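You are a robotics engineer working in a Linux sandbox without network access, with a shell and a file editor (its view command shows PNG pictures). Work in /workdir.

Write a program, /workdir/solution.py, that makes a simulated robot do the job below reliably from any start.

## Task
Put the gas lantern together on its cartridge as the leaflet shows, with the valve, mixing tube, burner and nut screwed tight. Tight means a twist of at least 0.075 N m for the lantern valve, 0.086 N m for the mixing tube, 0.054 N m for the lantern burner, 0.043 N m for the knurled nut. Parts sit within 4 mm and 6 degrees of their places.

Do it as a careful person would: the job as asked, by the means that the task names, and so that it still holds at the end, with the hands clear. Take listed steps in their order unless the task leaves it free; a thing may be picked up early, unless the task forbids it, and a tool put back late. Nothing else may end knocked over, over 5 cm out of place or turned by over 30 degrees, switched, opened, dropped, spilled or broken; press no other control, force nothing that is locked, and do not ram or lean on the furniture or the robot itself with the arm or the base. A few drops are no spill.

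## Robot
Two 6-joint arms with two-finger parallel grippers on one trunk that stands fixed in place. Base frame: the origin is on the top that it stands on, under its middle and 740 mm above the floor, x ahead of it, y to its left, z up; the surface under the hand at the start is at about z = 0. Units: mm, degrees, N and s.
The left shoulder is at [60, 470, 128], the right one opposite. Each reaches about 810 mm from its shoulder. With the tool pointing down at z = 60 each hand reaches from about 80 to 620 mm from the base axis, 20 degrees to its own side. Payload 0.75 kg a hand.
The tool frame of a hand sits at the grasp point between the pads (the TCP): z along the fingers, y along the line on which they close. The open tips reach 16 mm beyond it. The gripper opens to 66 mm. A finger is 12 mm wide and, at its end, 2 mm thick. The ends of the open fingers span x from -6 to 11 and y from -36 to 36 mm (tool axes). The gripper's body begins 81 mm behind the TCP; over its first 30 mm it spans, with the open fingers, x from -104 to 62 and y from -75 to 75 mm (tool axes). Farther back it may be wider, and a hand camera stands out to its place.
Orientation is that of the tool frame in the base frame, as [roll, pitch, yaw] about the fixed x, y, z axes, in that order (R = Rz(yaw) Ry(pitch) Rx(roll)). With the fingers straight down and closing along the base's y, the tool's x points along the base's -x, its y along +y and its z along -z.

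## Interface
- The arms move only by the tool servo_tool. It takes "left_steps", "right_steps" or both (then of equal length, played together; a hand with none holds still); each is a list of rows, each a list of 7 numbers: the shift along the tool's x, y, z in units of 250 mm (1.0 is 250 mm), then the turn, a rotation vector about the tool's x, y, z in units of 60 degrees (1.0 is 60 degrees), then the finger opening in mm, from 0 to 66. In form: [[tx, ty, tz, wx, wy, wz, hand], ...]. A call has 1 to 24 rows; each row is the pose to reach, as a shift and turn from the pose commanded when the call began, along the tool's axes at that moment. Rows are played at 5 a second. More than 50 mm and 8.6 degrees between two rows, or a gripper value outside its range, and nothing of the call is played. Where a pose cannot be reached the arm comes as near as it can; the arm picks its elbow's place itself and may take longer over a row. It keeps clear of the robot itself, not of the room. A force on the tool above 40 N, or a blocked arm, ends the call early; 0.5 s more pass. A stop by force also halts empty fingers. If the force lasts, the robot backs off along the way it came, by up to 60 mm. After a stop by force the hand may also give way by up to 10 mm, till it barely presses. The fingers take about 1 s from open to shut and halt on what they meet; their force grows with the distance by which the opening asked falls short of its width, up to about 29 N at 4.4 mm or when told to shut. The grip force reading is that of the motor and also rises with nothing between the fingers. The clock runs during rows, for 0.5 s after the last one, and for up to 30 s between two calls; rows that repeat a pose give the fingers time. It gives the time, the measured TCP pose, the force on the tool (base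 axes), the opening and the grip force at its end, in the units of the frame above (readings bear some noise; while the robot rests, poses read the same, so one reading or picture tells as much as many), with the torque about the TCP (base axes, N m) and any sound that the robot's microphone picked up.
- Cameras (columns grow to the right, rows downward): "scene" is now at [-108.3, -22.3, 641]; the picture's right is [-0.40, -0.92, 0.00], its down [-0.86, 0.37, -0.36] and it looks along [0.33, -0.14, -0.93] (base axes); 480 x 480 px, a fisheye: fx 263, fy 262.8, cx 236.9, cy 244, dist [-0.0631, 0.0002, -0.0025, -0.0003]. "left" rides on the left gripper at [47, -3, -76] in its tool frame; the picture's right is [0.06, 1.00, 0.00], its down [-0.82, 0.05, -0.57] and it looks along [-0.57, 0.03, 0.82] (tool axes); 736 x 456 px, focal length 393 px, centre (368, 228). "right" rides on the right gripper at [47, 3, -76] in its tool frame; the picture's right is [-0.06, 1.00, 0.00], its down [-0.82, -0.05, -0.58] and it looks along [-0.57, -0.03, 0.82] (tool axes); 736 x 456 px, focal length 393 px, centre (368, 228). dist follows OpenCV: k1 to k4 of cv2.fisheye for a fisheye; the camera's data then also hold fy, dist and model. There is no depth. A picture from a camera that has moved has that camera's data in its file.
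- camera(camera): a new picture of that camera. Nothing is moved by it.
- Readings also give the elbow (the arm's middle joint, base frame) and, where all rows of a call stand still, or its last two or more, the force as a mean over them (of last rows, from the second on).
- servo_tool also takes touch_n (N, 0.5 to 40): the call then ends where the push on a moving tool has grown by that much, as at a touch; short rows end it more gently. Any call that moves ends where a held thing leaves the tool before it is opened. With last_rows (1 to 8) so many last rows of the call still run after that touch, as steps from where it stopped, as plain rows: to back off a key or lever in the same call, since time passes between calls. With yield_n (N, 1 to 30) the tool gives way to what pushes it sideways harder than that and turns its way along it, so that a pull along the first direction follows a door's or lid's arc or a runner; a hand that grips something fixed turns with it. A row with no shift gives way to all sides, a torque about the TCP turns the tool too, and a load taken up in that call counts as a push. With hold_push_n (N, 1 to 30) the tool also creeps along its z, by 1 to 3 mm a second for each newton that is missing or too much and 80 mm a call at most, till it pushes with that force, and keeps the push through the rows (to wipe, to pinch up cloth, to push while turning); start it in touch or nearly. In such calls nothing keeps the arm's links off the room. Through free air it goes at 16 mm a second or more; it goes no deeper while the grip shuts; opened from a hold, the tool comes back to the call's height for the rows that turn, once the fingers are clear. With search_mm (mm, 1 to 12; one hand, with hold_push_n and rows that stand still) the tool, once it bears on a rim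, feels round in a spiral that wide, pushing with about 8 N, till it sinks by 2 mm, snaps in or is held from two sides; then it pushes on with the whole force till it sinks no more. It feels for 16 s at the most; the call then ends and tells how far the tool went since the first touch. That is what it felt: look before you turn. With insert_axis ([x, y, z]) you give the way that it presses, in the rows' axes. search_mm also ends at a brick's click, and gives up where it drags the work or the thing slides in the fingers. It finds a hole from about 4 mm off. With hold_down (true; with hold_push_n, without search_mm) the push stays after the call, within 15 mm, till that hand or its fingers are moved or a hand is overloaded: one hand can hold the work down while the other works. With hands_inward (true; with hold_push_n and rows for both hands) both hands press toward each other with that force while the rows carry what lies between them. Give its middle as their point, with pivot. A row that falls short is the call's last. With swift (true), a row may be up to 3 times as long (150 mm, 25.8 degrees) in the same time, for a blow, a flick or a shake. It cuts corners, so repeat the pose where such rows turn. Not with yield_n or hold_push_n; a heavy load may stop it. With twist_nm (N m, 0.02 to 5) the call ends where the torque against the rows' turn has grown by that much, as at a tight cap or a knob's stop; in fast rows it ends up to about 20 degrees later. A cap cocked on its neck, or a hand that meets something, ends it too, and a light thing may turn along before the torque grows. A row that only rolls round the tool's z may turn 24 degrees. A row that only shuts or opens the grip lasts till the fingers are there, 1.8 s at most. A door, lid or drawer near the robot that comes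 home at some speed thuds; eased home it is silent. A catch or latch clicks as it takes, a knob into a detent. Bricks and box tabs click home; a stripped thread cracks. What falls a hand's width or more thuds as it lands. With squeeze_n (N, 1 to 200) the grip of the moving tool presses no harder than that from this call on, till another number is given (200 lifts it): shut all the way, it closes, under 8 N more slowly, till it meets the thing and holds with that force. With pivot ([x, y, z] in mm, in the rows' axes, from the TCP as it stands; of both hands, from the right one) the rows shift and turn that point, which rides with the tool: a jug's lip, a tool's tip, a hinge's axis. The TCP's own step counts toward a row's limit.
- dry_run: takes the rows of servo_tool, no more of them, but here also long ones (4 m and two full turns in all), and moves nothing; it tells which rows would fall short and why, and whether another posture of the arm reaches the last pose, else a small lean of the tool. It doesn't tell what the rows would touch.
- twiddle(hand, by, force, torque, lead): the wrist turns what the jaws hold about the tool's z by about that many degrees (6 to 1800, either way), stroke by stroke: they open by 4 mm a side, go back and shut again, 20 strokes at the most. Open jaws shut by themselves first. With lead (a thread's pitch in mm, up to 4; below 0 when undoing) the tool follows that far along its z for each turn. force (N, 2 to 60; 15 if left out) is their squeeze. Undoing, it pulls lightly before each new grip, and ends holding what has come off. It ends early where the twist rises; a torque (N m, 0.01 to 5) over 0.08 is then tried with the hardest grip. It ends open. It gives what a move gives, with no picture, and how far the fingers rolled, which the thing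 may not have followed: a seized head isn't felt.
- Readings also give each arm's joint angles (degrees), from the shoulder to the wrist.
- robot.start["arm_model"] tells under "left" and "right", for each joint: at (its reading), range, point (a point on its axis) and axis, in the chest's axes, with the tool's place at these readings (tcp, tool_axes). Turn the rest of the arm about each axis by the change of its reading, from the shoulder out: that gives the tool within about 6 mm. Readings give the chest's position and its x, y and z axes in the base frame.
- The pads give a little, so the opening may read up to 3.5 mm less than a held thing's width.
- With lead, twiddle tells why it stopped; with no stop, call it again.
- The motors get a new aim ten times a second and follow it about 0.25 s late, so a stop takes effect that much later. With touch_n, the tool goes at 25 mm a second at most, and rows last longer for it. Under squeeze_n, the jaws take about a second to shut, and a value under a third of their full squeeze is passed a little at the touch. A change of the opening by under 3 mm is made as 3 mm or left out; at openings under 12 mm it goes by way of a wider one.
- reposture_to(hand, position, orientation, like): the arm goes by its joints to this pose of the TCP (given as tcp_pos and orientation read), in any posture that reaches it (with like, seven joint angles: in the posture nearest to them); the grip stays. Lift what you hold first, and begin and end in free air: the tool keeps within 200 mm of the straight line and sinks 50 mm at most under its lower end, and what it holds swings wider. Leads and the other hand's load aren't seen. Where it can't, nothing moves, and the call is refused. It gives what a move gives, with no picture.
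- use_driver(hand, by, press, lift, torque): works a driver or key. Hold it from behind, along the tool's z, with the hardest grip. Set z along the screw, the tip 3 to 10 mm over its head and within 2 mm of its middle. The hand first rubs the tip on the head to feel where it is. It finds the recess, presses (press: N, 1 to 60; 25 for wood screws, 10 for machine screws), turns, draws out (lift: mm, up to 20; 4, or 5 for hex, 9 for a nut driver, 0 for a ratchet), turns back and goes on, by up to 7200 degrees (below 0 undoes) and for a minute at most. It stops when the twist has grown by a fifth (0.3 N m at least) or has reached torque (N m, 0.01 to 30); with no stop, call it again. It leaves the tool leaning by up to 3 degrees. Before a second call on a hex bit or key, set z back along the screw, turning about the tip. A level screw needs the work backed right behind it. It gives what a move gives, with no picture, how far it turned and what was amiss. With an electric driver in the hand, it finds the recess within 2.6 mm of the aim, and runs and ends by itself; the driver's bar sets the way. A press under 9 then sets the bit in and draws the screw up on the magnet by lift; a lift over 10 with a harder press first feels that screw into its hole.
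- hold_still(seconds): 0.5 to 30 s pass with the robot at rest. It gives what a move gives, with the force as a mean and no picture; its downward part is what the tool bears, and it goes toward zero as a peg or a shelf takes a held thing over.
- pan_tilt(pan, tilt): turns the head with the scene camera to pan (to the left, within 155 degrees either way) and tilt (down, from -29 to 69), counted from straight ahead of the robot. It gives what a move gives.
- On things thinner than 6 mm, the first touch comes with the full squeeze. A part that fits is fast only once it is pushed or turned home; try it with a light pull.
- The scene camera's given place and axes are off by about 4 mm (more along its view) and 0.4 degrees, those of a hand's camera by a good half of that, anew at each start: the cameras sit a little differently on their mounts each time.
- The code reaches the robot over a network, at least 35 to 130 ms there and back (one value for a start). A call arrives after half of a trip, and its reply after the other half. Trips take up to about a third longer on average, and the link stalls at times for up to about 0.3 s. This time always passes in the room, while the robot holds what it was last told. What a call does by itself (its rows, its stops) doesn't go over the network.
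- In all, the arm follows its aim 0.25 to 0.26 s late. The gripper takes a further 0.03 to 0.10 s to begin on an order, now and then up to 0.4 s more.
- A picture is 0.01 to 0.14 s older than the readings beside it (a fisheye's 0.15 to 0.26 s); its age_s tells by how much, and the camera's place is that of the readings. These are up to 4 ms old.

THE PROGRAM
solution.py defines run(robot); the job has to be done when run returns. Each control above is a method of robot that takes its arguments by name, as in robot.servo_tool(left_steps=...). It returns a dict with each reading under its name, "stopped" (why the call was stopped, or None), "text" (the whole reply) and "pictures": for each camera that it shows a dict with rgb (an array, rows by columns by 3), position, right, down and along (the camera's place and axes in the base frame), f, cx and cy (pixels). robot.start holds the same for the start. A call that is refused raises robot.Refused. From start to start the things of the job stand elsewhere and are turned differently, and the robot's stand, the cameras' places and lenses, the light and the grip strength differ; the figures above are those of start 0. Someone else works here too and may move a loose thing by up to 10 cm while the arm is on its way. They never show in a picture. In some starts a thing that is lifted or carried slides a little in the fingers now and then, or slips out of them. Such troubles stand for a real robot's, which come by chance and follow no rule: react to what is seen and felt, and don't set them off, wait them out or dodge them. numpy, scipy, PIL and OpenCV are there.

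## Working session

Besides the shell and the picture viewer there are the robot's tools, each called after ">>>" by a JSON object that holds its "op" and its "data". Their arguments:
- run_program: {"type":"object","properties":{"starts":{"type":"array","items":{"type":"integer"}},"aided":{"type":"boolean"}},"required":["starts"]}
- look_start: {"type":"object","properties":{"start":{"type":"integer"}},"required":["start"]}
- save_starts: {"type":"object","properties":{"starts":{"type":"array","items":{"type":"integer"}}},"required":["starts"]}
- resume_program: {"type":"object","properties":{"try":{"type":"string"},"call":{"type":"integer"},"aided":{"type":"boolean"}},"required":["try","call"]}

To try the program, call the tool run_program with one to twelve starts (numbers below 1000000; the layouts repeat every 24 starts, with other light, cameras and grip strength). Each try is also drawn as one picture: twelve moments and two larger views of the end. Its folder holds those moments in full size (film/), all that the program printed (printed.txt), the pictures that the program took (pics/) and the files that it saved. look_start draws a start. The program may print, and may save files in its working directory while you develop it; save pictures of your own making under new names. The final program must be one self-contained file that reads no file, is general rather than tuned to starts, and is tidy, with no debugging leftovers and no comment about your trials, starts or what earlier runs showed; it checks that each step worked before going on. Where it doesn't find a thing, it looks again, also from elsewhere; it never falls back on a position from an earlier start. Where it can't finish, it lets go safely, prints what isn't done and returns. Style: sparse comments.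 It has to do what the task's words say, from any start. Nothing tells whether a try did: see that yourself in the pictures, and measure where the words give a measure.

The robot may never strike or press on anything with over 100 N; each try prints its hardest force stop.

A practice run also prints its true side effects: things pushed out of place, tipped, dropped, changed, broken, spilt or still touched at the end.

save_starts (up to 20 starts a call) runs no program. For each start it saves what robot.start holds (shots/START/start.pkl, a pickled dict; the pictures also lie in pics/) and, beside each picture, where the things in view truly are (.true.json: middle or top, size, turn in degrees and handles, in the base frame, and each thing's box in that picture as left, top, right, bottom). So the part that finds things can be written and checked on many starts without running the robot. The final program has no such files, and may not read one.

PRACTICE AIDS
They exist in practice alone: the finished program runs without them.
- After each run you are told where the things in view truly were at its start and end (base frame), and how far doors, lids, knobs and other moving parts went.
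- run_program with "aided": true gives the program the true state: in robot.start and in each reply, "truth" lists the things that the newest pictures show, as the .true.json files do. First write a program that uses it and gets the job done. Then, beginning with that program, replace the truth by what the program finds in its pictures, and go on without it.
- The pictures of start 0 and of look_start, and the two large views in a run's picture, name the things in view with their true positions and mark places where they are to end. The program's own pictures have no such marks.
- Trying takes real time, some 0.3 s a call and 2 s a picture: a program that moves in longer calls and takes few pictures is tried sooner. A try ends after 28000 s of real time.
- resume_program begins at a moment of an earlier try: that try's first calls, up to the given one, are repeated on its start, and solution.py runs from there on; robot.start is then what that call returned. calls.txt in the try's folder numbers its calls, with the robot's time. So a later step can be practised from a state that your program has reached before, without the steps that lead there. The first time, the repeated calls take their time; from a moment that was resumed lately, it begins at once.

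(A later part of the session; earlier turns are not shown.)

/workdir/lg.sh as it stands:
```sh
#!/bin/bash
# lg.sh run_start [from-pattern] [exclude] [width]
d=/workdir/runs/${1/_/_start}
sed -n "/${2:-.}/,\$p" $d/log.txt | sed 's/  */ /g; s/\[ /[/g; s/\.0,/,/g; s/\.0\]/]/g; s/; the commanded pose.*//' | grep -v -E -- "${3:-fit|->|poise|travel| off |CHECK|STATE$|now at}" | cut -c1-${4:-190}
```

>>> {"op": "run_program", "data": {"starts": [32,33,35,36,38,39,40,41,43,44,45,46], "aided": true}}

```text
start 32: the program ran to its end; ended at 1366 s after 661 calls; force stops 0; side effects: none; picture: runs/043_start32/film.png
truly, at the start (base frame, mm): globe seat middle [38.0, 202.0, 8.0], turned -107.0 degrees; mesh mantle middle [64.0, 327.0, 15.0], turned -78.0 degrees; wire guard middle [265.0, -151.0, 36.0], turned -96.0 degrees; glass globe middle [266.0, -261.0, 50.0], turned -98.0 degrees; heat shield middle [150.0, -124.0, 7.0], turned -68.0 degrees; lantern hood middle [137.0, -272.0, 13.0], turned -54.0 degrees; lantern valve middle [9.0, 113.0, 22.0], turned -92.0 degrees; mixing tube middle [256.0, 216.0, 28.0], turned -123.0 degrees; lantern burner middle [284.0, 329.0, 47.0], turned -109.0 degrees; knurled nut middle [26.0, -160.0, 10.0], turned -88.0 degrees; lantern leaflet middle [454.0, -241.0, 133.0], turned -100.0 degrees; gas cartridge middle [178.0, 50.0, 48.0], turned -90.0 degrees; jet holder middle [165.0, 219.0, 6.0], turned -116.0 degrees
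truly, at the end (base frame, mm): globe seat middle [170.0, 52.0, 124.0], turned -97.0 degrees; wire guard middle [169.0, 51.0, 155.0], turned -94.0 degrees; glass globe middle [170.0, 52.0, 169.0], turned -69.0 degrees; lantern hood middle [170.0, 52.0, 237.0], turned -2.0 degrees; knurled nut middle [170.0, 52.0, 259.0], turned -116.0 degrees; lantern leaflet middle [454.0, -241.0, 133.0], turned -100.0 degrees; jet holder middle [164.0, 221.0, 6.0], turned -116.0 degrees
shield: it is not where it was
The lantern is put together.

start 33: the program ran to its end; ended at 1640 s after 835 calls; force stops 0; side effects: none; picture: runs/043_start33/film.png
truly, at the start (base frame, mm): globe seat middle [12.0, 289.0, 8.0], turned -102.0 degrees; mesh mantle middle [175.0, 280.0, 15.0], turned -113.0 degrees; wire guard middle [287.0, -207.0, 36.0], turned -75.0 degrees; glass globe middle [209.0, -349.0, 50.0], turned -111.0 degrees; heat shield middle [132.0, -132.0, 7.0], turned -63.0 degrees; lantern hood middle [67.0, -299.0, 13.0], turned -118.0 degrees; lantern valve middle [17.0, 85.0, 22.0], turned -62.0 degrees; mixing tube middle [249.0, 140.0, 28.0], turned -107.0 degrees; lantern burner middle [301.0, 293.0, 47.0], turned -76.0 degrees; knurled nut middle [24.0, -129.0, 10.0], turned -78.0 degrees; lantern leaflet middle [458.0, -283.0, 133.0], turned -89.0 degrees; gas cartridge middle [178.0, 0.0, 48.0], turned -90.0 degrees; jet holder middle [195.0, 213.0, 6.0], turned -113.0 degrees
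truly, at the end (base frame, mm): globe seat middle [186.0, 4.0, 124.0], turned -95.0 degrees; wire guard middle [186.0, 5.0, 155.0], turned -16.0 degrees; glass globe middle [186.0, 5.0, 169.0], turned -5.0 degrees; lantern hood middle [187.0, 5.0, 237.0], turned -33.0 degrees; knurled nut middle [186.0, 5.0, 259.0], turned -118.0 degrees; lantern leaflet middle [458.0, -283.0, 133.0], turned -89.0 degrees; jet holder middle [195.0, 214.0, 6.0], turned -113.0 degrees
valve: stopped in row 13 (left hand): the held thing left the tool; the commanded pose is now the measured one
The lantern is put together.

start 35: the program ran to its end; ended at 1368 s after 662 calls; force stops 0; side effects: none; picture: runs/043_start35/film.png
truly, at the start (base frame, mm): globe seat middle [92.0, 274.0, 8.0], turned -82.0 degrees; mesh mantle middle [180.0, 257.0, 15.0], turned -84.0 degrees; wire guard middle [253.0, -174.0, 36.0], turned -113.0 degrees; glass globe middle [233.0, -283.0, 50.0], turned -125.0 degrees; heat shield middle [142.0, -128.0, 7.0], turned -78.0 degrees; lantern hood middle [51.0, -299.0, 13.0], turned -107.0 degrees; lantern valve middle [41.0, 183.0, 22.0], turned -74.0 degrees; mixing tube middle [365.0, 68.0, 28.0], turned -62.0 degrees; lantern burner middle [201.0, 328.0, 47.0], turned -75.0 degrees; knurled nut middle [14.0, -129.0, 10.0], turned -113.0 degrees; lantern leaflet middle [457.0, -321.0, 133.0], turned -96.0 degrees; gas cartridge middle [178.0, 0.0, 48.0], turned -90.0 degrees; jet holder middle [201.0, 193.0, 6.0], turned -111.0 degrees
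truly, at the end (base frame, mm): globe seat middle [171.0, 0.0, 124.0], turned -28.0 degrees; wire guard middle [171.0, -1.0, 155.0], turned -106.0 degrees; glass globe middle [171.0, 1.0, 169.0], turned -96.0 degrees; lantern hood middle [171.0, 1.0, 237.0], turned 132.0 degrees; knurled nut middle [171.0, 1.0, 259.0], turned -151.0 degrees; lantern leaflet middle [457.0, -321.0, 133.0], turned -96.0 degrees; jet holder middle [201.0, 193.0, 6.0], turned -111.0 degrees
The lantern is put together.

start 36: the program ran to its end; ended at 1393 s after 617 calls; force stops 0; side effects: none; picture: runs/043_start36/film.png
truly, at the start (base frame, mm): globe seat middle [64.0, 313.0, 8.0], turned -110.0 degrees; mesh mantle middle [117.0, 213.0, 15.0], turned -108.0 degrees; wire guard middle [310.0, -75.0, 36.0], turned -78.0 degrees; glass globe middle [239.0, -301.0, 50.0], turned -96.0 degrees; heat shield middle [64.0, -165.0, 7.0], turned -57.0 degrees; lantern hood middle [51.0, -314.0, 13.0], turned -69.0 degrees; lantern valve middle [26.0, 165.0, 22.0], turned -68.0 degrees; mixing tube middle [360.0, 55.0, 28.0], turned -108.0 degrees; lantern burner middle [231.0, 284.0, 47.0], turned -77.0 degrees; knurled nut middle [38.0, -66.0, 10.0], turned -90.0 degrees; jet holder middle [211.0, 154.0, 6.0], turned -123.0 degrees; gas cartridge middle [178.0, 0.0, 48.0], turned -90.0 degrees; lantern leaflet middle [415.0, -395.0, 133.0], turned -90.0 degrees
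truly, at the end (base frame, mm): globe seat middle [171.0, 1.0, 124.0], turned -92.0 degrees; mesh mantle middle [171.0, 2.0, 199.0], turned -110.0 degrees; wire guard middle [525.0, -110.0, 38.0], turned -17.0 degrees; glass globe middle [239.0, -301.0, 50.0], turned -96.0 degrees; heat shield middle [64.0, -165.0, 7.0], turned -57.0 degrees; lantern hood middle [51.0, -314.0, 13.0], turned -69.0 degrees; mixing tube middle [171.0, 1.0, 147.0], turned -138.0 degrees; lantern burner middle [171.0, 1.0, 212.0], turned -105.0 degrees; knurled nut middle [38.0, -66.0, 10.0], turned -90.0 degrees; lantern leaflet middle [415.0, -395.0, 133.0], turned -90.0 degrees; jet holder middle [209.0, 156.0, 6.0], turned -123.0 degrees
seat: it is not where it was
guard: stopped in row 8 (left hand): the held thing left the tool; the commanded pose is now the measured one
guard: the fingers did not get hold of it
guard: the fingers did not get hold of it
guard: the fingers did not get hold of it
guard: the fingers did not get hold of it
guard: the fingers did not get hold of it
guard: the fingers did not get hold of it
guard: the fingers did not get hold of it
guard: the fingers did not get hold of it
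guard: the fingers did not get hold of it
Not done: guard, globe, shield, hood, nut

start 38: the program ran to its end; ended at 1397 s after 665 calls; force stops 0; side effects: none; picture: runs/043_start38/film.png
truly, at the start (base frame, mm): globe seat middle [55.0, 310.0, 8.0], turned -103.0 degrees; mesh mantle middle [124.0, 187.0, 15.0], turned -69.0 degrees; wire guard middle [268.0, -148.0, 36.0], turned -93.0 degrees; glass globe middle [262.0, -295.0, 50.0], turned -70.0 degrees; heat shield middle [150.0, -218.0, 7.0], turned -84.0 degrees; lantern hood middle [31.0, -283.0, 13.0], turned -65.0 degrees; lantern valve middle [64.0, 96.0, 22.0], turned -58.0 degrees; mixing tube middle [184.0, 232.0, 28.0], turned -100.0 degrees; lantern burner middle [400.0, 136.0, 47.0], turned -107.0 degrees; knurled nut middle [40.0, -143.0, 10.0], turned -86.0 degrees; lantern leaflet middle [462.0, -217.0, 133.0], turned -97.0 degrees; jet holder middle [215.0, 132.0, 6.0], turned -57.0 degrees; gas cartridge middle [178.0, 0.0, 48.0], turned -90.0 degrees
truly, at the end (base frame, mm): globe seat middle [168.0, 1.0, 124.0], turned -49.0 degrees; mesh mantle middle [168.0, 1.0, 199.0], turned -69.0 degrees; wire guard middle [168.0, -1.0, 155.0], turned -77.0 degrees; glass globe middle [168.0, 1.0, 169.0], turned -37.0 degrees; lantern hood middle [168.0, 2.0, 237.0], turned -31.0 degrees; mixing tube middle [168.0, 1.0, 147.0], turned -139.0 degrees; lantern burner middle [168.0, 1.0, 212.0], turned -142.0 degrees; knurled nut middle [168.0, 1.0, 259.0], turned -126.0 degrees; lantern leaflet middle [462.0, -217.0, 133.0], turned -97.0 degrees; jet holder middle [215.0, 132.0, 6.0], turned -57.0 degrees
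The lantern is put together.

start 39: the program ran to its end; ended at 1420 s after 684 calls; force stops 0; side effects: none; picture: runs/043_start39/film.png
truly, at the start (base frame, mm): globe seat middle [16.0, 174.0, 8.0], turned -92.0 degrees; mesh mantle middle [278.0, 282.0, 15.0], turned -77.0 degrees; wire guard middle [265.0, -148.0, 36.0], turned -94.0 degrees; glass globe middle [247.0, -299.0, 50.0], turned -87.0 degrees; heat shield middle [167.0, -145.0, 7.0], turned -81.0 degrees; lantern hood middle [68.0, -281.0, 13.0], turned -77.0 degrees; lantern valve middle [30.0, 84.0, 22.0], turned -84.0 degrees; mixing tube middle [379.0, 48.0, 28.0], turned -58.0 degrees; lantern burner middle [229.0, 271.0, 47.0], turned -109.0 degrees; knurled nut middle [75.0, -56.0, 10.0], turned -109.0 degrees; lantern leaflet middle [477.0, -209.0, 133.0], turned -99.0 degrees; jet holder middle [250.0, 120.0, 6.0], turned -94.0 degrees; gas cartridge middle [178.0, 0.0, 48.0], turned -90.0 degrees
truly, at the end (base frame, mm): globe seat middle [169.0, 0.0, 124.0], turned -77.0 degrees; wire guard middle [168.0, 0.0, 155.0], turned -88.0 degrees; glass globe middle [169.0, 0.0, 169.0], turned -56.0 degrees; lantern hood middle [168.0, 0.0, 237.0], turned -165.0 degrees; mixing tube middle [168.0, 1.0, 147.0], turned 49.0 degrees; knurled nut middle [168.0, 1.0, 259.0], turned -139.0 degrees; lantern leaflet middle [477.0, -209.0, 133.0], turned -99.0 degrees; jet holder middle [250.0, 120.0, 6.0], turned -94.0 degrees
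The lantern is put together.

start 40: the program ran to its end; ended at 1525 s after 736 calls; force stops 0; side effects: none; picture: runs/043_start40/film.png
truly, at the start (base frame, mm): globe seat middle [42.0, 296.0, 8.0], turned -79.0 degrees; mesh mantle middle [142.0, 194.0, 15.0], turned -94.0 degrees; wire guard middle [244.0, -143.0, 36.0], turned -111.0 degrees; glass globe middle [288.0, -281.0, 50.0], turned -80.0 degrees; heat shield middle [133.0, -195.0, 7.0], turned -79.0 degrees; lantern hood middle [155.0, -332.0, 13.0], turned -79.0 degrees; lantern valve middle [42.0, 183.0, 22.0], turned -71.0 degrees; mixing tube middle [243.0, 196.0, 28.0], turned -52.0 degrees; lantern burner middle [379.0, 181.0, 47.0], turned -72.0 degrees; knurled nut middle [54.0, -151.0, 10.0], turned -77.0 degrees; lantern leaflet middle [489.0, -280.0, 133.0], turned -92.0 degrees; jet holder middle [219.0, 112.0, 6.0], turned -72.0 degrees; gas cartridge middle [178.0, 0.0, 48.0], turned -90.0 degrees
truly, at the end (base frame, mm): globe seat middle [166.0, 2.0, 124.0], turned -160.0 degrees; mesh mantle middle [166.0, 2.0, 199.0], turned -108.0 degrees; wire guard middle [164.0, 3.0, 155.0], turned -99.0 degrees; glass globe middle [165.0, 2.0, 169.0], turned -53.0 degrees; heat shield middle [166.0, 2.0, 226.0], turned -87.0 degrees; lantern hood middle [166.0, 2.0, 237.0], turned 54.0 degrees; mixing tube middle [166.0, 2.0, 147.0], turned -105.0 degrees; lantern burner middle [166.0, 2.0, 212.0], turned -125.0 degrees; knurled nut middle [166.0, 2.0, 259.0], turned -106.0 degrees; lantern leaflet middle [489.0, -280.0, 133.0], turned -92.0 degrees; jet holder middle [216.0, 115.0, 6.0], turned -72.0 degrees
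mantle: it is not where it was
The lantern is put together.

start 41: the program ran to its end; ended at 1509 s after 734 calls; force stops 0; side effects: none; picture: runs/043_start41/film.png
truly, at the start (base frame, mm): globe seat middle [49.0, 281.0, 8.0], turned -78.0 degrees; mesh mantle middle [291.0, 252.0, 15.0], turned -70.0 degrees; wire guard middle [231.0, -160.0, 36.0], turned -91.0 degrees; glass globe middle [303.0, -271.0, 50.0], turned -100.0 degrees; heat shield middle [70.0, -179.0, 7.0], turned -86.0 degrees; lantern hood middle [132.0, -304.0, 13.0], turned -79.0 degrees; lantern valve middle [24.0, 95.0, 22.0], turned -97.0 degrees; mixing tube middle [282.0, 70.0, 28.0], turned -126.0 degrees; lantern burner middle [218.0, 270.0, 47.0], turned -81.0 degrees; knurled nut middle [71.0, -94.0, 10.0], turned -117.0 degrees; lantern leaflet middle [490.0, -314.0, 133.0], turned -87.0 degrees; gas cartridge middle [178.0, 0.0, 48.0], turned -90.0 degrees; jet holder middle [152.0, 134.0, 6.0], turned -90.0 degrees
truly, at the end (base frame, mm): globe seat middle [171.0, 10.0, 124.0], turned -75.0 degrees; wire guard middle [171.0, 10.0, 155.0], turned -76.0 degrees; glass globe middle [171.0, 10.0, 169.0], turned -68.0 degrees; lantern hood middle [171.0, 11.0, 237.0], turned 16.0 degrees; mixing tube middle [171.0, 10.0, 147.0], turned 121.0 degrees; knurled nut middle [171.0, 10.0, 259.0], turned -154.0 degrees; lantern leaflet middle [490.0, -314.0, 133.0], turned -87.0 degrees; jet holder middle [152.0, 134.0, 6.0], turned -90.0 degrees
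mantle: it is not where it was
mantle: stopped in row 5 (left hand): the held thing left the tool; the commanded pose is now the measured one
The lantern is put together.

start 43: the program ran to its end; ended at 1520 s after 733 calls; force stops 0; side effects: none; picture: runs/043_start43/film.png
truly, at the start (base frame, mm): globe seat middle [28.0, 255.0, 8.0], turned -110.0 degrees; mesh mantle middle [183.0, 262.0, 15.0], turned -100.0 degrees; wire guard middle [265.0, -127.0, 36.0], turned -97.0 degrees; glass globe middle [230.0, -293.0, 50.0], turned -60.0 degrees; heat shield middle [128.0, -184.0, 7.0], turned -99.0 degrees; lantern hood middle [21.0, -301.0, 13.0], turned -72.0 degrees; lantern valve middle [-24.0, 129.0, 22.0], turned -96.0 degrees; mixing tube middle [250.0, 170.0, 28.0], turned -63.0 degrees; lantern burner middle [324.0, 242.0, 47.0], turned -78.0 degrees; knurled nut middle [56.0, -210.0, 10.0], turned -95.0 degrees; gas cartridge middle [178.0, 0.0, 48.0], turned -90.0 degrees; jet holder middle [188.0, 166.0, 6.0], turned -83.0 degrees; lantern leaflet middle [462.0, -353.0, 133.0], turned -96.0 degrees
truly, at the end (base frame, mm): globe seat middle [170.0, -2.0, 124.0], turned -145.0 degrees; mesh mantle middle [171.0, -2.0, 199.0], turned -128.0 degrees; wire guard middle [170.0, -3.0, 155.0], turned -139.0 degrees; glass globe middle [171.0, -2.0, 169.0], turned -26.0 degrees; lantern hood middle [171.0, -2.0, 237.0], turned 155.0 degrees; mixing tube middle [170.0, -2.0, 147.0], turned -171.0 degrees; lantern burner middle [170.0, -2.0, 212.0], turned -117.0 degrees; knurled nut middle [170.0, -2.0, 259.0], turned -133.0 degrees; lantern leaflet middle [462.0, -353.0, 133.0], turned -96.0 degrees; jet holder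 middle [188.0, 167.0, 6.0], turned -83.0 degrees
guard: stopped in row 11 (left hand): the held thing left the tool; the commanded pose is now the measured one
The lantern is put together.

start 44: the program ran to its end; ended at 1594 s after 777 calls; force stops 0; side effects: none; picture: runs/043_start44/film.png
truly, at the start (base frame, mm): globe seat middle [31.0, 298.0, 8.0], turned -124.0 degrees; mesh mantle middle [170.0, 277.0, 15.0], turned -105.0 degrees; wire guard middle [298.0, -154.0, 36.0], turned -114.0 degrees; glass globe middle [288.0, -286.0, 50.0], turned -74.0 degrees; heat shield middle [168.0, -125.0, 7.0], turned -92.0 degrees; lantern hood middle [129.0, -284.0, 13.0], turned -102.0 degrees; lantern valve middle [85.0, 188.0, 22.0], turned -84.0 degrees; mixing tube middle [328.0, 130.0, 28.0], turned -63.0 degrees; lantern burner middle [219.0, 258.0, 47.0], turned -67.0 degrees; knurled nut middle [75.0, -128.0, 10.0], turned -86.0 degrees; lantern leaflet middle [496.0, -314.0, 133.0], turned -85.0 degrees; gas cartridge middle [178.0, 0.0, 48.0], turned -90.0 degrees; jet holder middle [167.0, 133.0, 6.0], turned -125.0 degrees
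truly, at the end (base frame, mm): globe seat middle [170.0, 2.0, 124.0], turned -110.0 degrees; wire guard middle [171.0, 2.0, 155.0], turned -126.0 degrees; glass globe middle [170.0, 2.0, 169.0], turned -32.0 degrees; lantern hood middle [170.0, 2.0, 237.0], turned -54.0 degrees; knurled nut middle [170.0, 2.0, 259.0], turned -111.0 degrees; lantern leaflet middle [496.0, -314.0, 133.0], turned -85.0 degrees; jet holder middle [167.0, 133.0, 6.0], turned -125.0 degrees
jet: it slid in the fingers
jet: it slid in the fingers
The lantern is put together.

start 45: the program ran to its end; ended at 1417 s after 674 calls; force stops 0; side effects: none; picture: runs/043_start45/film.png
truly, at the start (base frame, mm): globe seat middle [80.0, 293.0, 8.0], turned -64.0 degrees; mesh mantle middle [295.0, 290.0, 15.0], turned -59.0 degrees; wire guard middle [263.0, -171.0, 36.0], turned -87.0 degrees; glass globe middle [281.0, -306.0, 50.0], turned -86.0 degrees; heat shield middle [175.0, -139.0, 7.0], turned -90.0 degrees; lantern hood middle [55.0, -270.0, 13.0], turned -95.0 degrees; lantern valve middle [55.0, 177.0, 22.0], turned -71.0 degrees; mixing tube middle [281.0, 71.0, 28.0], turned -99.0 degrees; lantern burner middle [383.0, 183.0, 47.0], turned -107.0 degrees; knurled nut middle [149.0, -241.0, 10.0], turned -85.0 degrees; lantern leaflet middle [447.0, -197.0, 133.0], turned -84.0 degrees; gas cartridge middle [178.0, 0.0, 48.0], turned -90.0 degrees; jet holder middle [128.0, 188.0, 6.0], turned -99.0 degrees
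truly, at the end (base frame, mm): globe seat middle [171.0, 0.0, 124.0], turned -78.0 degrees; wire guard middle [172.0, -1.0, 155.0], turned -28.0 degrees; glass globe middle [172.0, 0.0, 169.0], turned -47.0 degrees; lantern hood middle [171.0, 0.0, 237.0], turned -63.0 degrees; knurled nut middle [172.0, 0.0, 259.0], turned -82.0 degrees; lantern leaflet middle [447.0, -197.0, 133.0], turned -84.0 degrees; jet holder middle [128.0, 190.0, 6.0], turned -99.0 degrees
The lantern is put together.

start 46: the program ran to its end; ended at 374 s after 179 calls; force stops 0; side effects: none; picture: runs/043_start46/film.png
truly, at the start (base frame, mm): globe seat middle [6.0, 296.0, 8.0], turned -78.0 degrees; mesh mantle middle [108.0, 318.0, 15.0], turned -121.0 degrees; wire guard middle [248.0, -131.0, 36.0], turned -102.0 degrees; glass globe middle [275.0, -296.0, 50.0], turned -113.0 degrees; heat shield middle [127.0, -142.0, 7.0], turned -112.0 degrees; lantern hood middle [47.0, -270.0, 13.0], turned -92.0 degrees; lantern valve middle [45.0, 188.0, 22.0], turned -115.0 degrees; mixing tube middle [354.0, 58.0, 28.0], turned -96.0 degrees; lantern burner middle [195.0, 329.0, 47.0], turned -68.0 degrees; knurled nut middle [156.0, -259.0, 10.0], turned -110.0 degrees; gas cartridge middle [178.0, 0.0, 48.0], turned -90.0 degrees; lantern leaflet middle [466.0, -205.0, 133.0], turned -85.0 degrees; jet holder middle [241.0, 142.0, 6.0], turned -79.0 degrees
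truly, at the end (base frame, mm): gas jet middle [240.0, 150.0, 18.0], turned 17.0 degrees; globe seat middle [6.0, 296.0, 8.0], turned -78.0 degrees; mesh mantle middle [108.0, 318.0, 15.0], turned -121.0 degrees; wire guard middle [248.0, -131.0, 36.0], turned -102.0 degrees; glass globe middle [275.0, -296.0, 50.0], turned -113.0 degrees; heat shield middle [127.0, -142.0, 7.0], turned -112.0 degrees; lantern hood middle [47.0, -270.0, 13.0], turned -92.0 degrees; lantern valve middle [161.0, -1.0, 108.0], turned -91.0 degrees; mixing tube middle [354.0, 58.0, 28.0], turned -96.0 degrees; lantern burner middle [195.0, 329.0, 47.0], turned -68.0 degrees; knurled nut middle [156.0, -259.0, 10.0], turned -110.0 degrees; lantern leaflet middle [466.0, -205.0, 133.0], turned -85.0 degrees; jet holder middle [241.0, 142.0, 6.0], turned -79.0 degrees
jet: it is not seen in the hand
jet: it is not seen in the hand
jet: it is not seen in the hand
jet: it is not seen in the hand
jet: it is not seen in the hand
jet: it is not seen in the hand
jet: it is not seen in the hand
jet: it is not seen in the hand
jet: it is not seen in the hand
jet: it is not seen in the hand
Not done: jet, seat, tube, burner, mantle, guard, globe, shield, hood, nut
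```

```bash
cd /workdir; ./lg.sh 043_46 "plan jet" "travel|CHECK|poise|cartridge (sc|Tr)|valve (sc|Tr)" 190 | head -50; echo =====; ./lg.sh 043_36 "plan guard" "travel|CHECK|fit|->" 190 | head -64
```

```text
[122] plan jet 43.1 left [0. 310.75 -77.12] 
[125] fit holder score 0.67 n 231 share 0.98 d 179 (0.1s)
[125] fit holder score 0.68 n 230 share 0.98 d 178 (0.0s)
[125] -> holder True surprise 0.8 moved [0.08 0.03 0.12] [0. -0.05 -0.02]
[125] fit tube score 0.72 n 138 share 1.00 d 256 (0.0s)
[125] -> tube True surprise 0.8 moved [0.1 0.04 0.06] [0.01 -0.03 0.02]
[127] fit holder score 0.59 n 286 share 0.91 d 140 (0.1s)
[127] fit holder score 0.59 n 285 share 0.90 d 140 (0.0s)
[127] -> holder True surprise 1.8 moved [0.04 0.21 0.1 ] [0.02 -0.05 0.04]
[127] hover miss [0.37 -0.37 5.59]
[128] down miss [-0.63 0.19 -2.23]
[135] closed [0.79 -0.3 2.86] width 11.3
[138] fit jet score 0.62 n 79 share 0.64 d 115 (0.1s)
[138] fit jet score 0.63 n 79 share 0.65 d 115 (0.0s)
[138] -> jet True surprise 0.5 moved [0.25 -0.29 0.28] [-0.62 -0.59 -0.21]
[138] held [0.6 0. 28.58] [0.38 0.05] width 11.5 T([240, 143] z[41, 62] y-79.0 t0 @138)
[138] vantage 1.09 [28.97 12.22 0. ]
[140] fit jet score 0.35 n 74 share 0.62 d 114 (0.1s)
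[140] fit jet score 0.37 n 76 share 0.59 d 113 (0.0s)
[140] vantage False True foot [30.01 11.92 142.36] lag1 -0.3 q6 -1.4 Mz 0.03 w 11.3 in [0.63 -0.03 28.59] [0.37 0.06] T([201, 12] z[142, 163] y-127.0 t1 @140)
[140] TROUBLE jet it is not seen in the hand < assemble mount lower w [11.3, 66]
[141] truth T([201, 11] z[142, 163] y-127.0 t1 @141) T([179, -1] z[0, 95] y-91.0 t0 @141)
[141] vantage 1.08 [28.97 12.22 0. ]
[143] fit jet score 0.31 n 74 share 0.62 d 114 (0.1s)
[143] fit jet score 0.34 n 75 share 0.59 d 113 (0.0s)
[143] vantage False True foot [29.84 11.42 143.27] lag1 -1.4 q6 -1.4 Mz 0.01 w 11.3 in [0.63 -0.03 28.59] [0.36 0.06] T([201, 11] z[143, 164] y-127.0 t1 @143)
[143] TROUBLE jet it is not seen in the hand < assemble mount lower w [11.3, 66]
[144] truth T([201, 11] z[143, 164] y-127.0 t1 @144) T([179, -1] z[0, 95] y-91.0 t0 @144)
[144] vantage 1.08 [28.97 12.22 0. ]
[146] fit jet score 0.32 n 75 share 0.61 d 114 (0.1s)
[146] fit jet score 0.36 n 73 share 0.57 d 112 (0.0s)
[146] vantage False True foot [29.7 11.7 145.6] lag1 -2.3 q6 -1.4 Mz -0.02 w 11.3 in [0.63 -0.03 28.59] [0.36 0.06] T([201, 11] z[145, 166] y-127.0 t0 @146)
[146] TROUBLE jet it is not seen in the hand < assemble mount lower w [11.3, 66]
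[147] truth T([201, 11] z[145, 166] y-127.0 t0 @147) T([179, -1] z[0, 95] y-91.0 t0 @147)
[147] vantage 1.07 [28.97 12.22 0. ]
[149] fit jet score 0.33 n 74 share 0.62 d 115 (0.1s)
[149] fit jet score 0.35 n 72 share 0.60 d 113 (0.0s)
[149] vantage False True foot [29.03 11.67 145.6 ] lag1 0.0 q6 -1.4 Mz -0.04 w 11.3 in [0.63 -0.03 28.59] [0.36 0.06] T([200, 11] z[145, 166] y-127.0 t0 @149)
[149] TROUBLE jet it is not seen in the hand < assemble mount lower w [11.3, 66]
[150] truth T([200, 11] z[145, 166] y-127.0 t0 @150) T([179, -1] z[0, 95] y-91.0 t0 @150)
[150] vantage 1.08 [28.97 12.22 0. ]
[152] fit jet score 0.32 n 75 share 0.61 d 114 (0.1s)
[152] fit jet score 0.34 n 74 share 0.58 d 113 (0.0s)
[152] vantage False True foot [28.86 12.29 145.34] lag1 0.0 q6 -1.4 Mz 0.03 w 11.3 in [0.63 -0.03 28.59] [0.36 0.06] T([200, 12] z[145, 166] y-127.0 t1 @152)
[152] TROUBLE jet it is not seen in the hand < assemble mount lower w [11.3, 66]
[153] truth T([200, 12] z[145, 166] y-127.0 t1 @153) T([179, -1] z[0, 95] y-91.0 t0 @153)
[153] vantage 1.09 [28.97 12.22 0. ]
[155] fit jet score 0.33 n 74 share 0.62 d 114 (0.1s)
[155] fit jet score 0.34 n 73 share 0.57 d 113 (0.0s)
[155] vantage False True foot [28.92 12.31 144.99] lag1 -0.1 q6 -1.4 Mz -0.01 w 11.3 in [0.63 -0.03 28.59] [0.36 0.06] T([200, 12] z[144, 166] y-127.0 t1 @155)
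=====
[403] plan guard 27.9 left [45. -80.15 -76.64] 
[407] hover miss [-0.87 2.56 -2.12]
[408] poise [0.47 0.3 -0.02] [0.08 0.15 -0.02 -0.19 -0.02 0.35]
[409] poise [0.37 0.75 -0.92] [0.02 0.09 -0.1 0.29 0.06 -0.47]
[410] down miss [1.04 -1.59 5.28]
[411] poise [-0.9 1.29 -2.19] [0. -0.18 -0.3 0. -0.02 0.12]
[412] poise [-0.39 0.15 -0.78] [-0.08 -0.04 -0.11 0.23 0.16 -0.34]
[415] closed [1.06 0.97 -0.71] width 3.1
[418] held [51.92 -36.17 56.4 ] [-44.21 0.34] width 3.1 T([310, -53] z[32, 105] y-88.0 t1 @418)
[418] vantage 0.63 [-38.81 163.35 0. ]
[419] REPLY servo_tool stopped in row 8 (left hand): the held thing left the tool
[419] TROUBLE guard stopped in row 8 (left hand): the held thing left the tool
[420] truth T([339, -53] z[-6, 83] y-98.0 t90 @420) T([180, 1] z[0, 95] y-88.0 t0 @420)
[427] STATE guard LYING [339.04 -48.93]
[427] plan guard 9.7 left [-90. 180.] lying
[432] hover miss [-0.97 -0.39 -2.62]
[433] down miss [-0.46 -1.72 5.87]
[434] poise [1.02 0.77 -0.32] [0.04 -0.09 -0.06 0.25 0.03 -0.05]
[435] poise [0.83 0.06 1.08] [0.1 -0.1 0.21 -0.05 -0.16 0.1 ]
[436] poise [0.75 -1.33 0.83] [-0.03 -0.11 0.16 0.07 0.21 -0.07]
[437] poise [-0.15 0.1 0.91] [-0.01 -0.15 0.18 0.01 -0.26 0.04]
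[440] closed [0.64 -1.13 2.78] width 0.0
[442] TROUBLE guard the fingers did not get hold of it < assemble mount take close_on w [16, 65.9]
[443] truth T([346, -67] z[-14, 90] y-81.0 t90 @443) T([180, 1] z[0, 95] y-88.0 t0 @443)
[447] STATE guard LYING [345.98 -63.19]
[447] plan guard 2.7 right [50. -14. 61.81] lying
[452] hover miss [-3.57 -0.89 -4.73]
[453] poise [2.4 0.05 1.92] [0.13 0.23 0.19 0.61 -0.2 -0.59]
[454] poise [-0.02 0.12 0.23] [0.04 0.1 0.15 -0.49 -0.09 0.4 ]
[455] down miss [1.76 1.25 2.18]
[456] poise [-0.58 -1.5 -1.45] [0.02 0.03 -0.33 0.33 0.09 -0.36]
[457] poise [0.02 0.33 0.41] [-0.07 0.04 0.03 0.16 -0.1 -0.23]
[460] closed [-0.02 -0.28 -0.07] width 0.0
[462] TROUBLE guard the fingers did not get hold of it < assemble mount take close_on w [16, 16]
[463] truth T([358, -48] z[-8, 84] y-105.0 t90 @463) T([180, 1] z[0, 95] y-88.0 t0 @463)
[469] STATE guard LYING [357.99 -43.78]
[469] plan guard -0.0 left [-58. 194. 13.38] lying
[475] hover miss [-1.68 -0.18 -0.31]
[476] down miss [0.29 -3.29 3.56]
[477] poise [0.06 3.58 -2.76] [0.09 -0.02 -0.4 0.12 -0.28 0.06]
[478] poise [0.47 0.1 -0.07] [0.06 -0.04 -0.05 0.05 0.13 -0.1 ]
[481] closed [0.94 0.07 0.97] width 0.0
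[483] TROUBLE guard the fingers did not get hold of it < assemble mount take close_on w [16, 65.7]
[484] truth T([364, -49] z[-15, 90] y-75.0 t90 @484) T([180, 1] z[0, 95] y-88.0 t0 @484)
[489] STATE guard LYING [364.85 -44.76]
[489] plan guard 4.2 right [-58. 166. -43.21] lying
[494] hover miss [-0.22 -0.86 -2.01]
[495] down miss [1.1 1.41 1.85]
[496] poise [-0.58 -1.75 -1.49] [-0.03 0.02 -0.19 0.01 -0.24 -0.16]
[497] poise [0.83 0.58 1.25] [-0.01 0. 0.2 0.23 -0.14 -0.14]
[498] poise [-0.5 0.51 -0.19] [-0.02 0.01 -0.06 -0.08 0.22 0.03]
[499] poise [-0.79 -0.66 -0.64] [-0.01 -0.06 0.02 -0.5 -0.24 0.52]
[502] closed [0.82 0.37 -0.8 ] width 0.0
[504] TROUBLE guard the fingers did not get hold of it < assemble mount take close_on w [16, 16]
[505] truth T([382, -62] z[-14, 90] y-57.0 t90 @505) T([180, 1] z[0, 95] y-88.0 t0 @505)
[511] STATE guard LYING [382.27 -57.97]
[511] plan guard 6.4 right [-58. 180. -43.21] lying
[515] hover miss [-1.01 -1.28 -3.17]
[516] down miss [0.39 0.21 -0.21]
[517] poise [1.44 -0.4 0.38] [0.16 0.02 0.05 0.06 0.04 0.36]
[518] poise [-0.26 -0.4 0.23] [-0.09 0.01 0.11 0.07 -0.4 -0.24]
[521] closed [-0.38 -0.96 -2.33] width 0.0
[523] TROUBLE guard the fingers did not get hold of it < assemble mount take close_on w [16, 16]
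[524] truth T([391, -70] z[-15, 90] y-49.0 t90 @524) T([180, 1] z[0, 95] y-88.0 t0 @524)
```

```bash
cd /workdir && python3 - <<'E'
import cv2,numpy as np
a=[cv2.imread('runs/043_start46/v%d.jpg'%n)[200:620,520:960] for n in (138,140,143)]
top=np.hstack(a)
b=[cv2.resize(cv2.imread('runs/043_start36/v%d.jpg'%n),(660,409),interpolation=cv2.INTER_AREA) for n in (430,432,452,475)]
cv2.imwrite('/tmp/m.jpg',np.vstack([top,np.hstack(b[:2]),np.hstack(b[2:])]))
E
```

```text
(no output)
```

View /tmp/m.jpg

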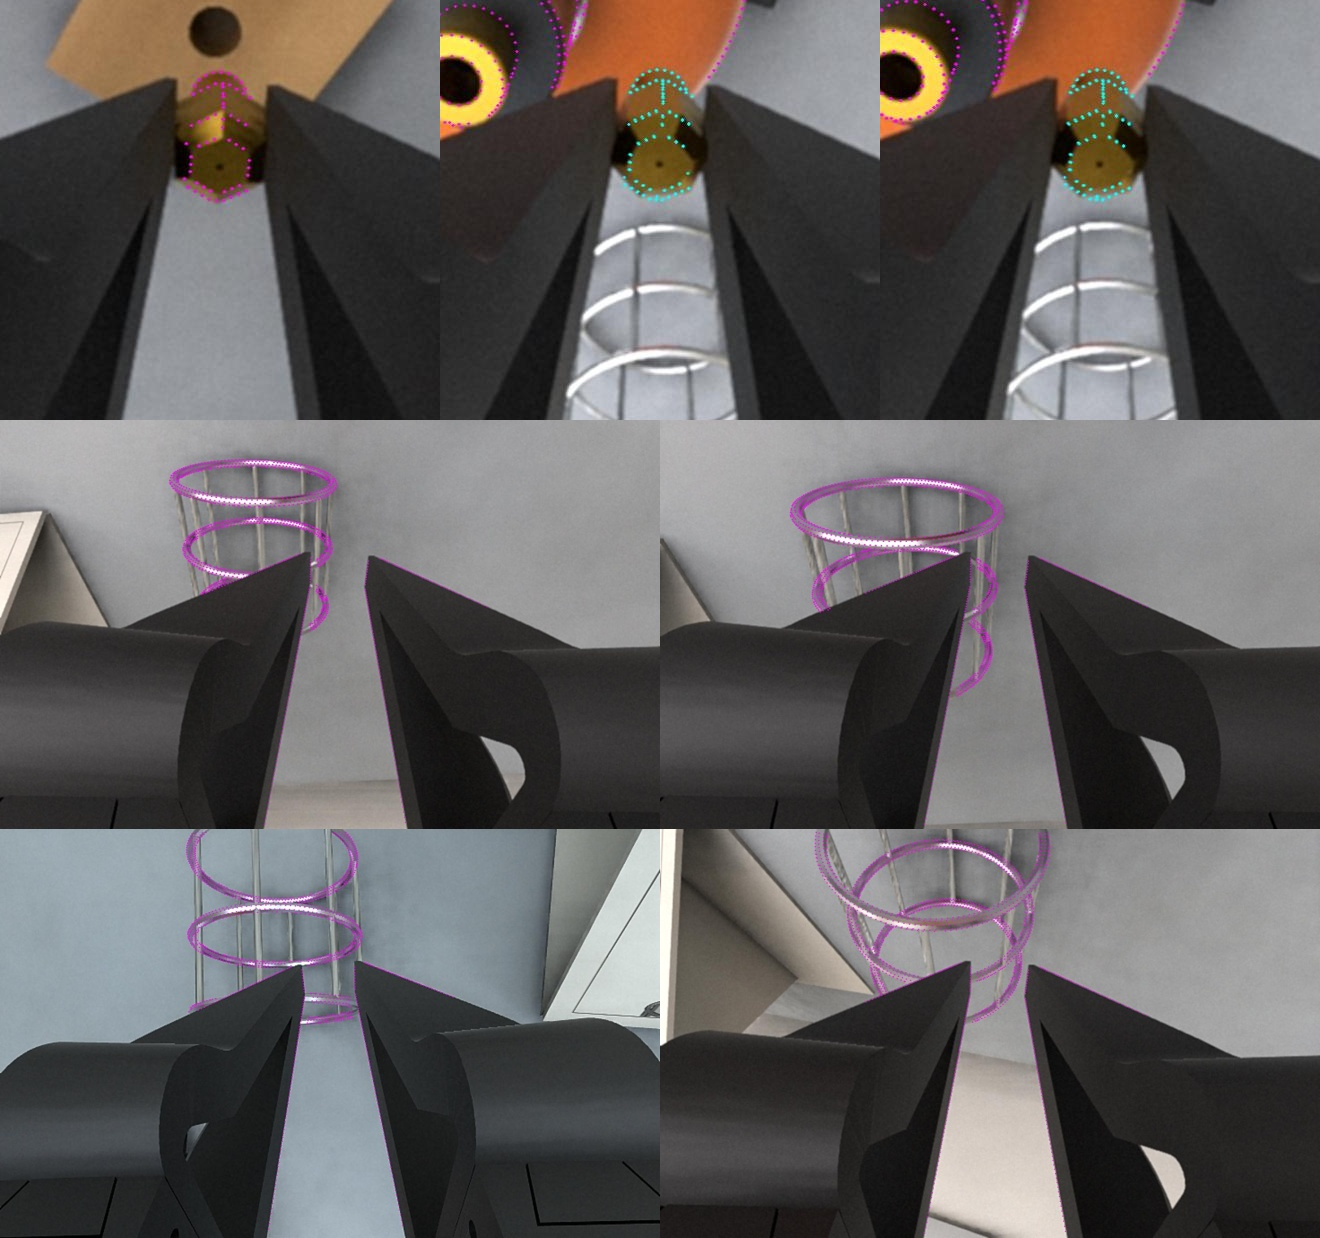

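```bash
cd /workdir && cat dev/x9.py; ./lg.sh 043_44 "CHECKPOINT jet_held" "travel|CHECK|poise|cartridge (sc|Tr)|valve (sc|Tr)" 170 | head -44; ./lg.sh 043_33 "plan valve" "travel|CHECK|poise|fit|->|now at" 150 | head -40
```

```text
def topple(c,part,tilt):
    arm=c.take(part); lean=part.tried[-1][1]; here=heading_of(arm.at(arm.q)); name=part.name
    T=arm.at(arm.q); S=arm.within_reach(raised(T,25))
    if tilt:
        turn=(-70 if lean>=29*DEG else 55)*DEG
        for shift in ([0,0,0],[30,0,0],[0,30,0],[0,-30,0],[-30,0,0]) if name!='jet' else ([50,-30,0],[-50,-30,0],[0,-55,0],[0,55,0]):
            mid=part.middle
            U=pose(mid+shift)@pose(R=rot(-turn*toward(here+np.pi/2)))@pose(-mid)@T
            U=raised(U,10-apply(U,c.hull(arm))[:,2].min())
            if arm.solve(U) is not None and c.room(apply(U,c.hull(arm)),c.obstacles())>3: S=U; break
        else: log('no room to topple',name)
    c.travel(arm,S); arm.held=None; part.lose(); part.tried=[]; arm.grip(min(arm.hold.opening+10,66)); c.withdraw(arm,70); c.park(arm)
    c.robot.camera(camera='scene'); log('TOPPLED',name,tru(name)); checkpoint(c,'toppled_'+name)
def patch(c):
    x=round(Spy.truth['gas cartridge']['centre'][1]) if 'gas cartridge' in Spy.truth else 0
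    key=int(abs(Spy.truth['lantern valve']['centre'][0])) if 'lantern valve' in Spy.truth else 0
    todo=PLANS.get(key,PLANS[None]); log('EXPERIMENT',key,todo)
    mount=Job.mount
    def m(self,part):
        if part.name in todo:
            self.search([self.cartridge,part,part.parent]); topple(self,part,todo[part.name]); del todo[part.name]
        mount(self,part)
    Job.mount=m
PLANS={55:dict(valve=1,tube=1,burner=1,mantle=1,nut=1), 232:dict(jet=0,seat=0,tube=0,burner=0,mantle=0,guard=0,globe=0,shield=0,hood=0,nut=0),
       9:dict(guard=1,globe=1,burner=1), None:dict(jet=1,valve=1)}
[135] vantage 1.14 [-31.4 -1.68 0. ]
[137] fit jet score 0.48 n 84 share 0.58 d 111 (0.1s)
[137] fit jet score 0.50 n 83 share 0.58 d 110 (0.0s)
[137] -> jet True surprise 0.5 moved [-0.02 0.14 0.15] [-0.22 -0.21 -0.1 ]
[137] vantage True True foot [-30.95 -0.59 143.46] lag1 0.1 q6 3.6 Mz -0.02 w 11.0 in [6.06 -0.13 27.6 ] [-14.38 0.28] T([139, 2] z[143, 164] y-125.0 t1 @137)
[140] fit jet score 0.46 n 87 share 0.61 d 110 (0.1s)
[140] fit jet score 0.48 n 87 share 0.61 d 110 (0.0s)
[140] -> jet True surprise 0.3 moved [-0. 0.11 0.13] [-0.03 -0.1 -0.16]
[145] gate foot [-0.27 -0.25 121.47] lag1 -0.0 q6 -1.1 Mz 0.0 w 11.0
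[146] fit jet score 0.44 n 67 share 0.54 d 110 (0.1s)
[146] fit jet score 0.42 n 69 share 0.56 d 110 (0.0s)
[146] TROUBLE jet it slid in the fingers < assemble mount lower w [11, 66]
[147] truth T([169, 1] z[121, 142] y-125.0 t2 @147) T([178, 2] z[0, 95] y-89.0 t0 @147)
[148] vantage 1.15 [-31.4 -1.68 0. ]
[150] fit jet score 0.50 n 87 share 0.60 d 110 (0.1s)
[150] fit jet score 0.49 n 86 share 0.61 d 110 (0.0s)
[150] -> jet True surprise 0.2 moved [-0. 0.04 0.11] [-0.12 -0.08 -0.14]
[150] vantage True True foot [-28.48 -3.79 144.8 ] lag1 -2.4 q6 3.5 Mz 0.01 w 11.0 in [6.14 -0.11 27.33] [-14.2 0.14] T([141, -2] z[144, 165] y-124.0 t1 @150)
[153] fit jet score 0.49 n 87 share 0.61 d 110 (0.1s)
[153] fit jet score 0.48 n 87 share 0.61 d 110 (0.0s)
[153] -> jet True surprise 0.2 moved [0. 0.1 0.04] [0.12 -0.05 -0.18]
[158] gate foot [0.4 -0.73 128.82] lag1 0.8 q6 -1.3 Mz 0.01 w 11.0
[160] fit jet score 0.47 n 87 share 0.61 d 110 (0.1s)
[160] fit jet score 0.35 n 143 share 0.99 d 103 (0.0s)
[160] -> jet True surprise 0.1 moved [-0.02 0.07 0.02] [0.13 0.02 -0.12]
[162] gate foot [0.63 -0.29 128.57] lag1 0.9 q6 -1.0 Mz 0.03 w 11.0
[164] fit jet score 0.49 n 87 share 0.60 d 110 (0.1s)
[164] fit jet score 0.49 n 86 share 0.61 d 110 (0.0s)
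[164] -> jet True surprise 0.2 moved [-0.04 0.07 0.11] [-0.04 0.02 -0.13]
[168] gate foot [1.59 0.05 129.7 ] lag1 1.0 q6 -1.1 Mz 0.0 w 11.0
[170] fit jet score 0.50 n 87 share 0.60 d 110 (0.1s)
[170] fit jet score 0.51 n 86 share 0.60 d 110 (0.0s)
[170] -> jet True surprise 0.3 moved [-0.05 0.02 0.06] [-0.03 0.06 -0.11]
[173] gate foot [-0.89 -1.04 129.22] lag1 0.7 q6 -0.7 Mz -0.03 w 11.0
[175] fit jet score 0.51 n 85 share 0.60 d 110 (0.1s)
[175] fit jet score 0.52 n 85 share 0.60 d 110 (0.0s)
[175] -> jet True surprise 2.1 moved [-0.05 0.34 0.13] [0.6 0.1 -0.08]
[180] gate foot [0.1 0.34 122.83] lag1 0.2 q6 -1.2 Mz 0.0 w 11.0
[181] fit jet score 0.45 n 64 share 0.53 d 110 (0.1s)
[181] fit jet score 0.45 n 66 share 0.53 d 110 (0.0s)
[181] TROUBLE jet it slid in the fingers < assemble mount lower w [11, 66]
[182] truth T([170, 2] z[121, 143] y-124.0 t3 @182) T([178, 2] z[0, 95] y-89.0 t0 @182)
[183] vantage 1.13 [-31.4 -1.68 0. ]
[185] fit jet score 0.50 n 84 share 0.60 d 110 (0.1s)
[39] plan valve 30.2 left [30. -95.39 -77.05] 
[44] hover miss [-2.6 -2.49 1.6 ]
[47] down miss [0.7 -1.41 1.35]
[53] closed [0.52 1.04 0.66] width 15.4
[56] held [20.39 -0.2 46.99] [-29.78 0.29] width 15.4 T([20, 95] z[36, 80] y-62.0 t0 @56)
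[56] vantage 0.14 [66.39 130.03 0. ]
[58] vantage True True foot [64.22 131.99 108.9 ] lag1 -0.0 q6 -24.6 Mz 0.04 w 15.4 in [20.43 -0.23 47.03] [-29.88 0.31] T([228, 125] z[109, 153] y-44
[66] gate foot [-0.14 -0.25 89.17] lag1 0.0 q6 2.4 Mz 0.04 w 15.4
[68] rests foot [-0.13 -0.05 89.22] lag1 0.3 q6 2.4 Mz 0.01 w 15.4
[75] hover miss [0.13 -0.29 4.42]
[76] down miss [0.26 -1.16 5.09]
[83] closed [0.41 0.08 1.22] width 15.4
[85] stroke lag -0.59 foot [0.12 -0.72 88.63] lag1 0.4 q6 -149.4 Mz 0.02 w 15.2
[87] turned 0.42 of 3.2 free
[94] closed [-0.3 -0. -0.65] width 15.0
[97] stroke lag -0.50 foot [-0.01 0.53 87.57] lag1 0.3 q6 -149.6 Mz 0.09 w 15.0
[99] turned 1.30 of 3.2 free
[106] closed [-0.12 0.52 0.64] width 15.4
[109] stroke lag -0.39 foot [0. 1.16 86.99] lag1 0.2 q6 -149.6 Mz 0.08 w 15.4
[111] turned 2.19 of 3.2 free
[118] closed [-0.09 -0.08 1.2 ] width 15.0
[123] REPLY servo_tool stopped in row 11 (left hand): the torque grew by the amount asked
[125] REPLY servo_tool stopped in row 4 (left hand): the torque grew by the amount asked
[132] twists True [58.45 78.83 78.27] lag -1.13 foot [0.58 0.47 83.86] lag1 1.5 q6 -136.0 Mz 0.11 w 15.0
[134] turned 3.03 of 3.2 slips
[143] closed [0.46 -1.06 2.72] width 14.9
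[145] REPLY servo_tool stopped in row 3 (left hand): the torque grew by the amount asked
[147] REPLY servo_tool stopped in row 7 (left hand): the torque grew by the amount asked
[154] twists True [39.1 98.71 48.93] lag -0.40 foot [-0.38 -1.83 82.87] lag1 1.4 q6 157.0 Mz 0.07 w 14.8
[157] REPLY servo_tool stopped in row 4 (left hand): the torque grew by the amount asked
[159] REPLY servo_tool stopped in row 13 (left hand): the held thing left the tool
[161] TROUBLE valve stopped in row 13 (left hand): the held thing left the tool
[162] truth T([161, 0] z[86, 130] y-53.0 t0 @162) T([177, 5] z[0, 95] y-93.0 t0 @162)
[167] hover miss [1.56 -1.27 9.05]
[168] down miss [0.62 -0.02 9.19]
[175] closed [-0.06 0.2 3.32] width 15.2
[177] REPLY servo_tool stopped in row 3 (left hand): the torque grew by the amount asked
[179] REPLY servo_tool stopped in row 3 (left hand): the torque grew by the amount asked
[186] twists True [89.64 38.08 38.36] lag -1.11 foot [-0.61 2.33 85.06] lag1 1.4 q6 -2.6 Mz 0.04 w 15.4
[189] REPLY servo_tool stopped in row 3 (left hand): the torque grew by the amount asked
```

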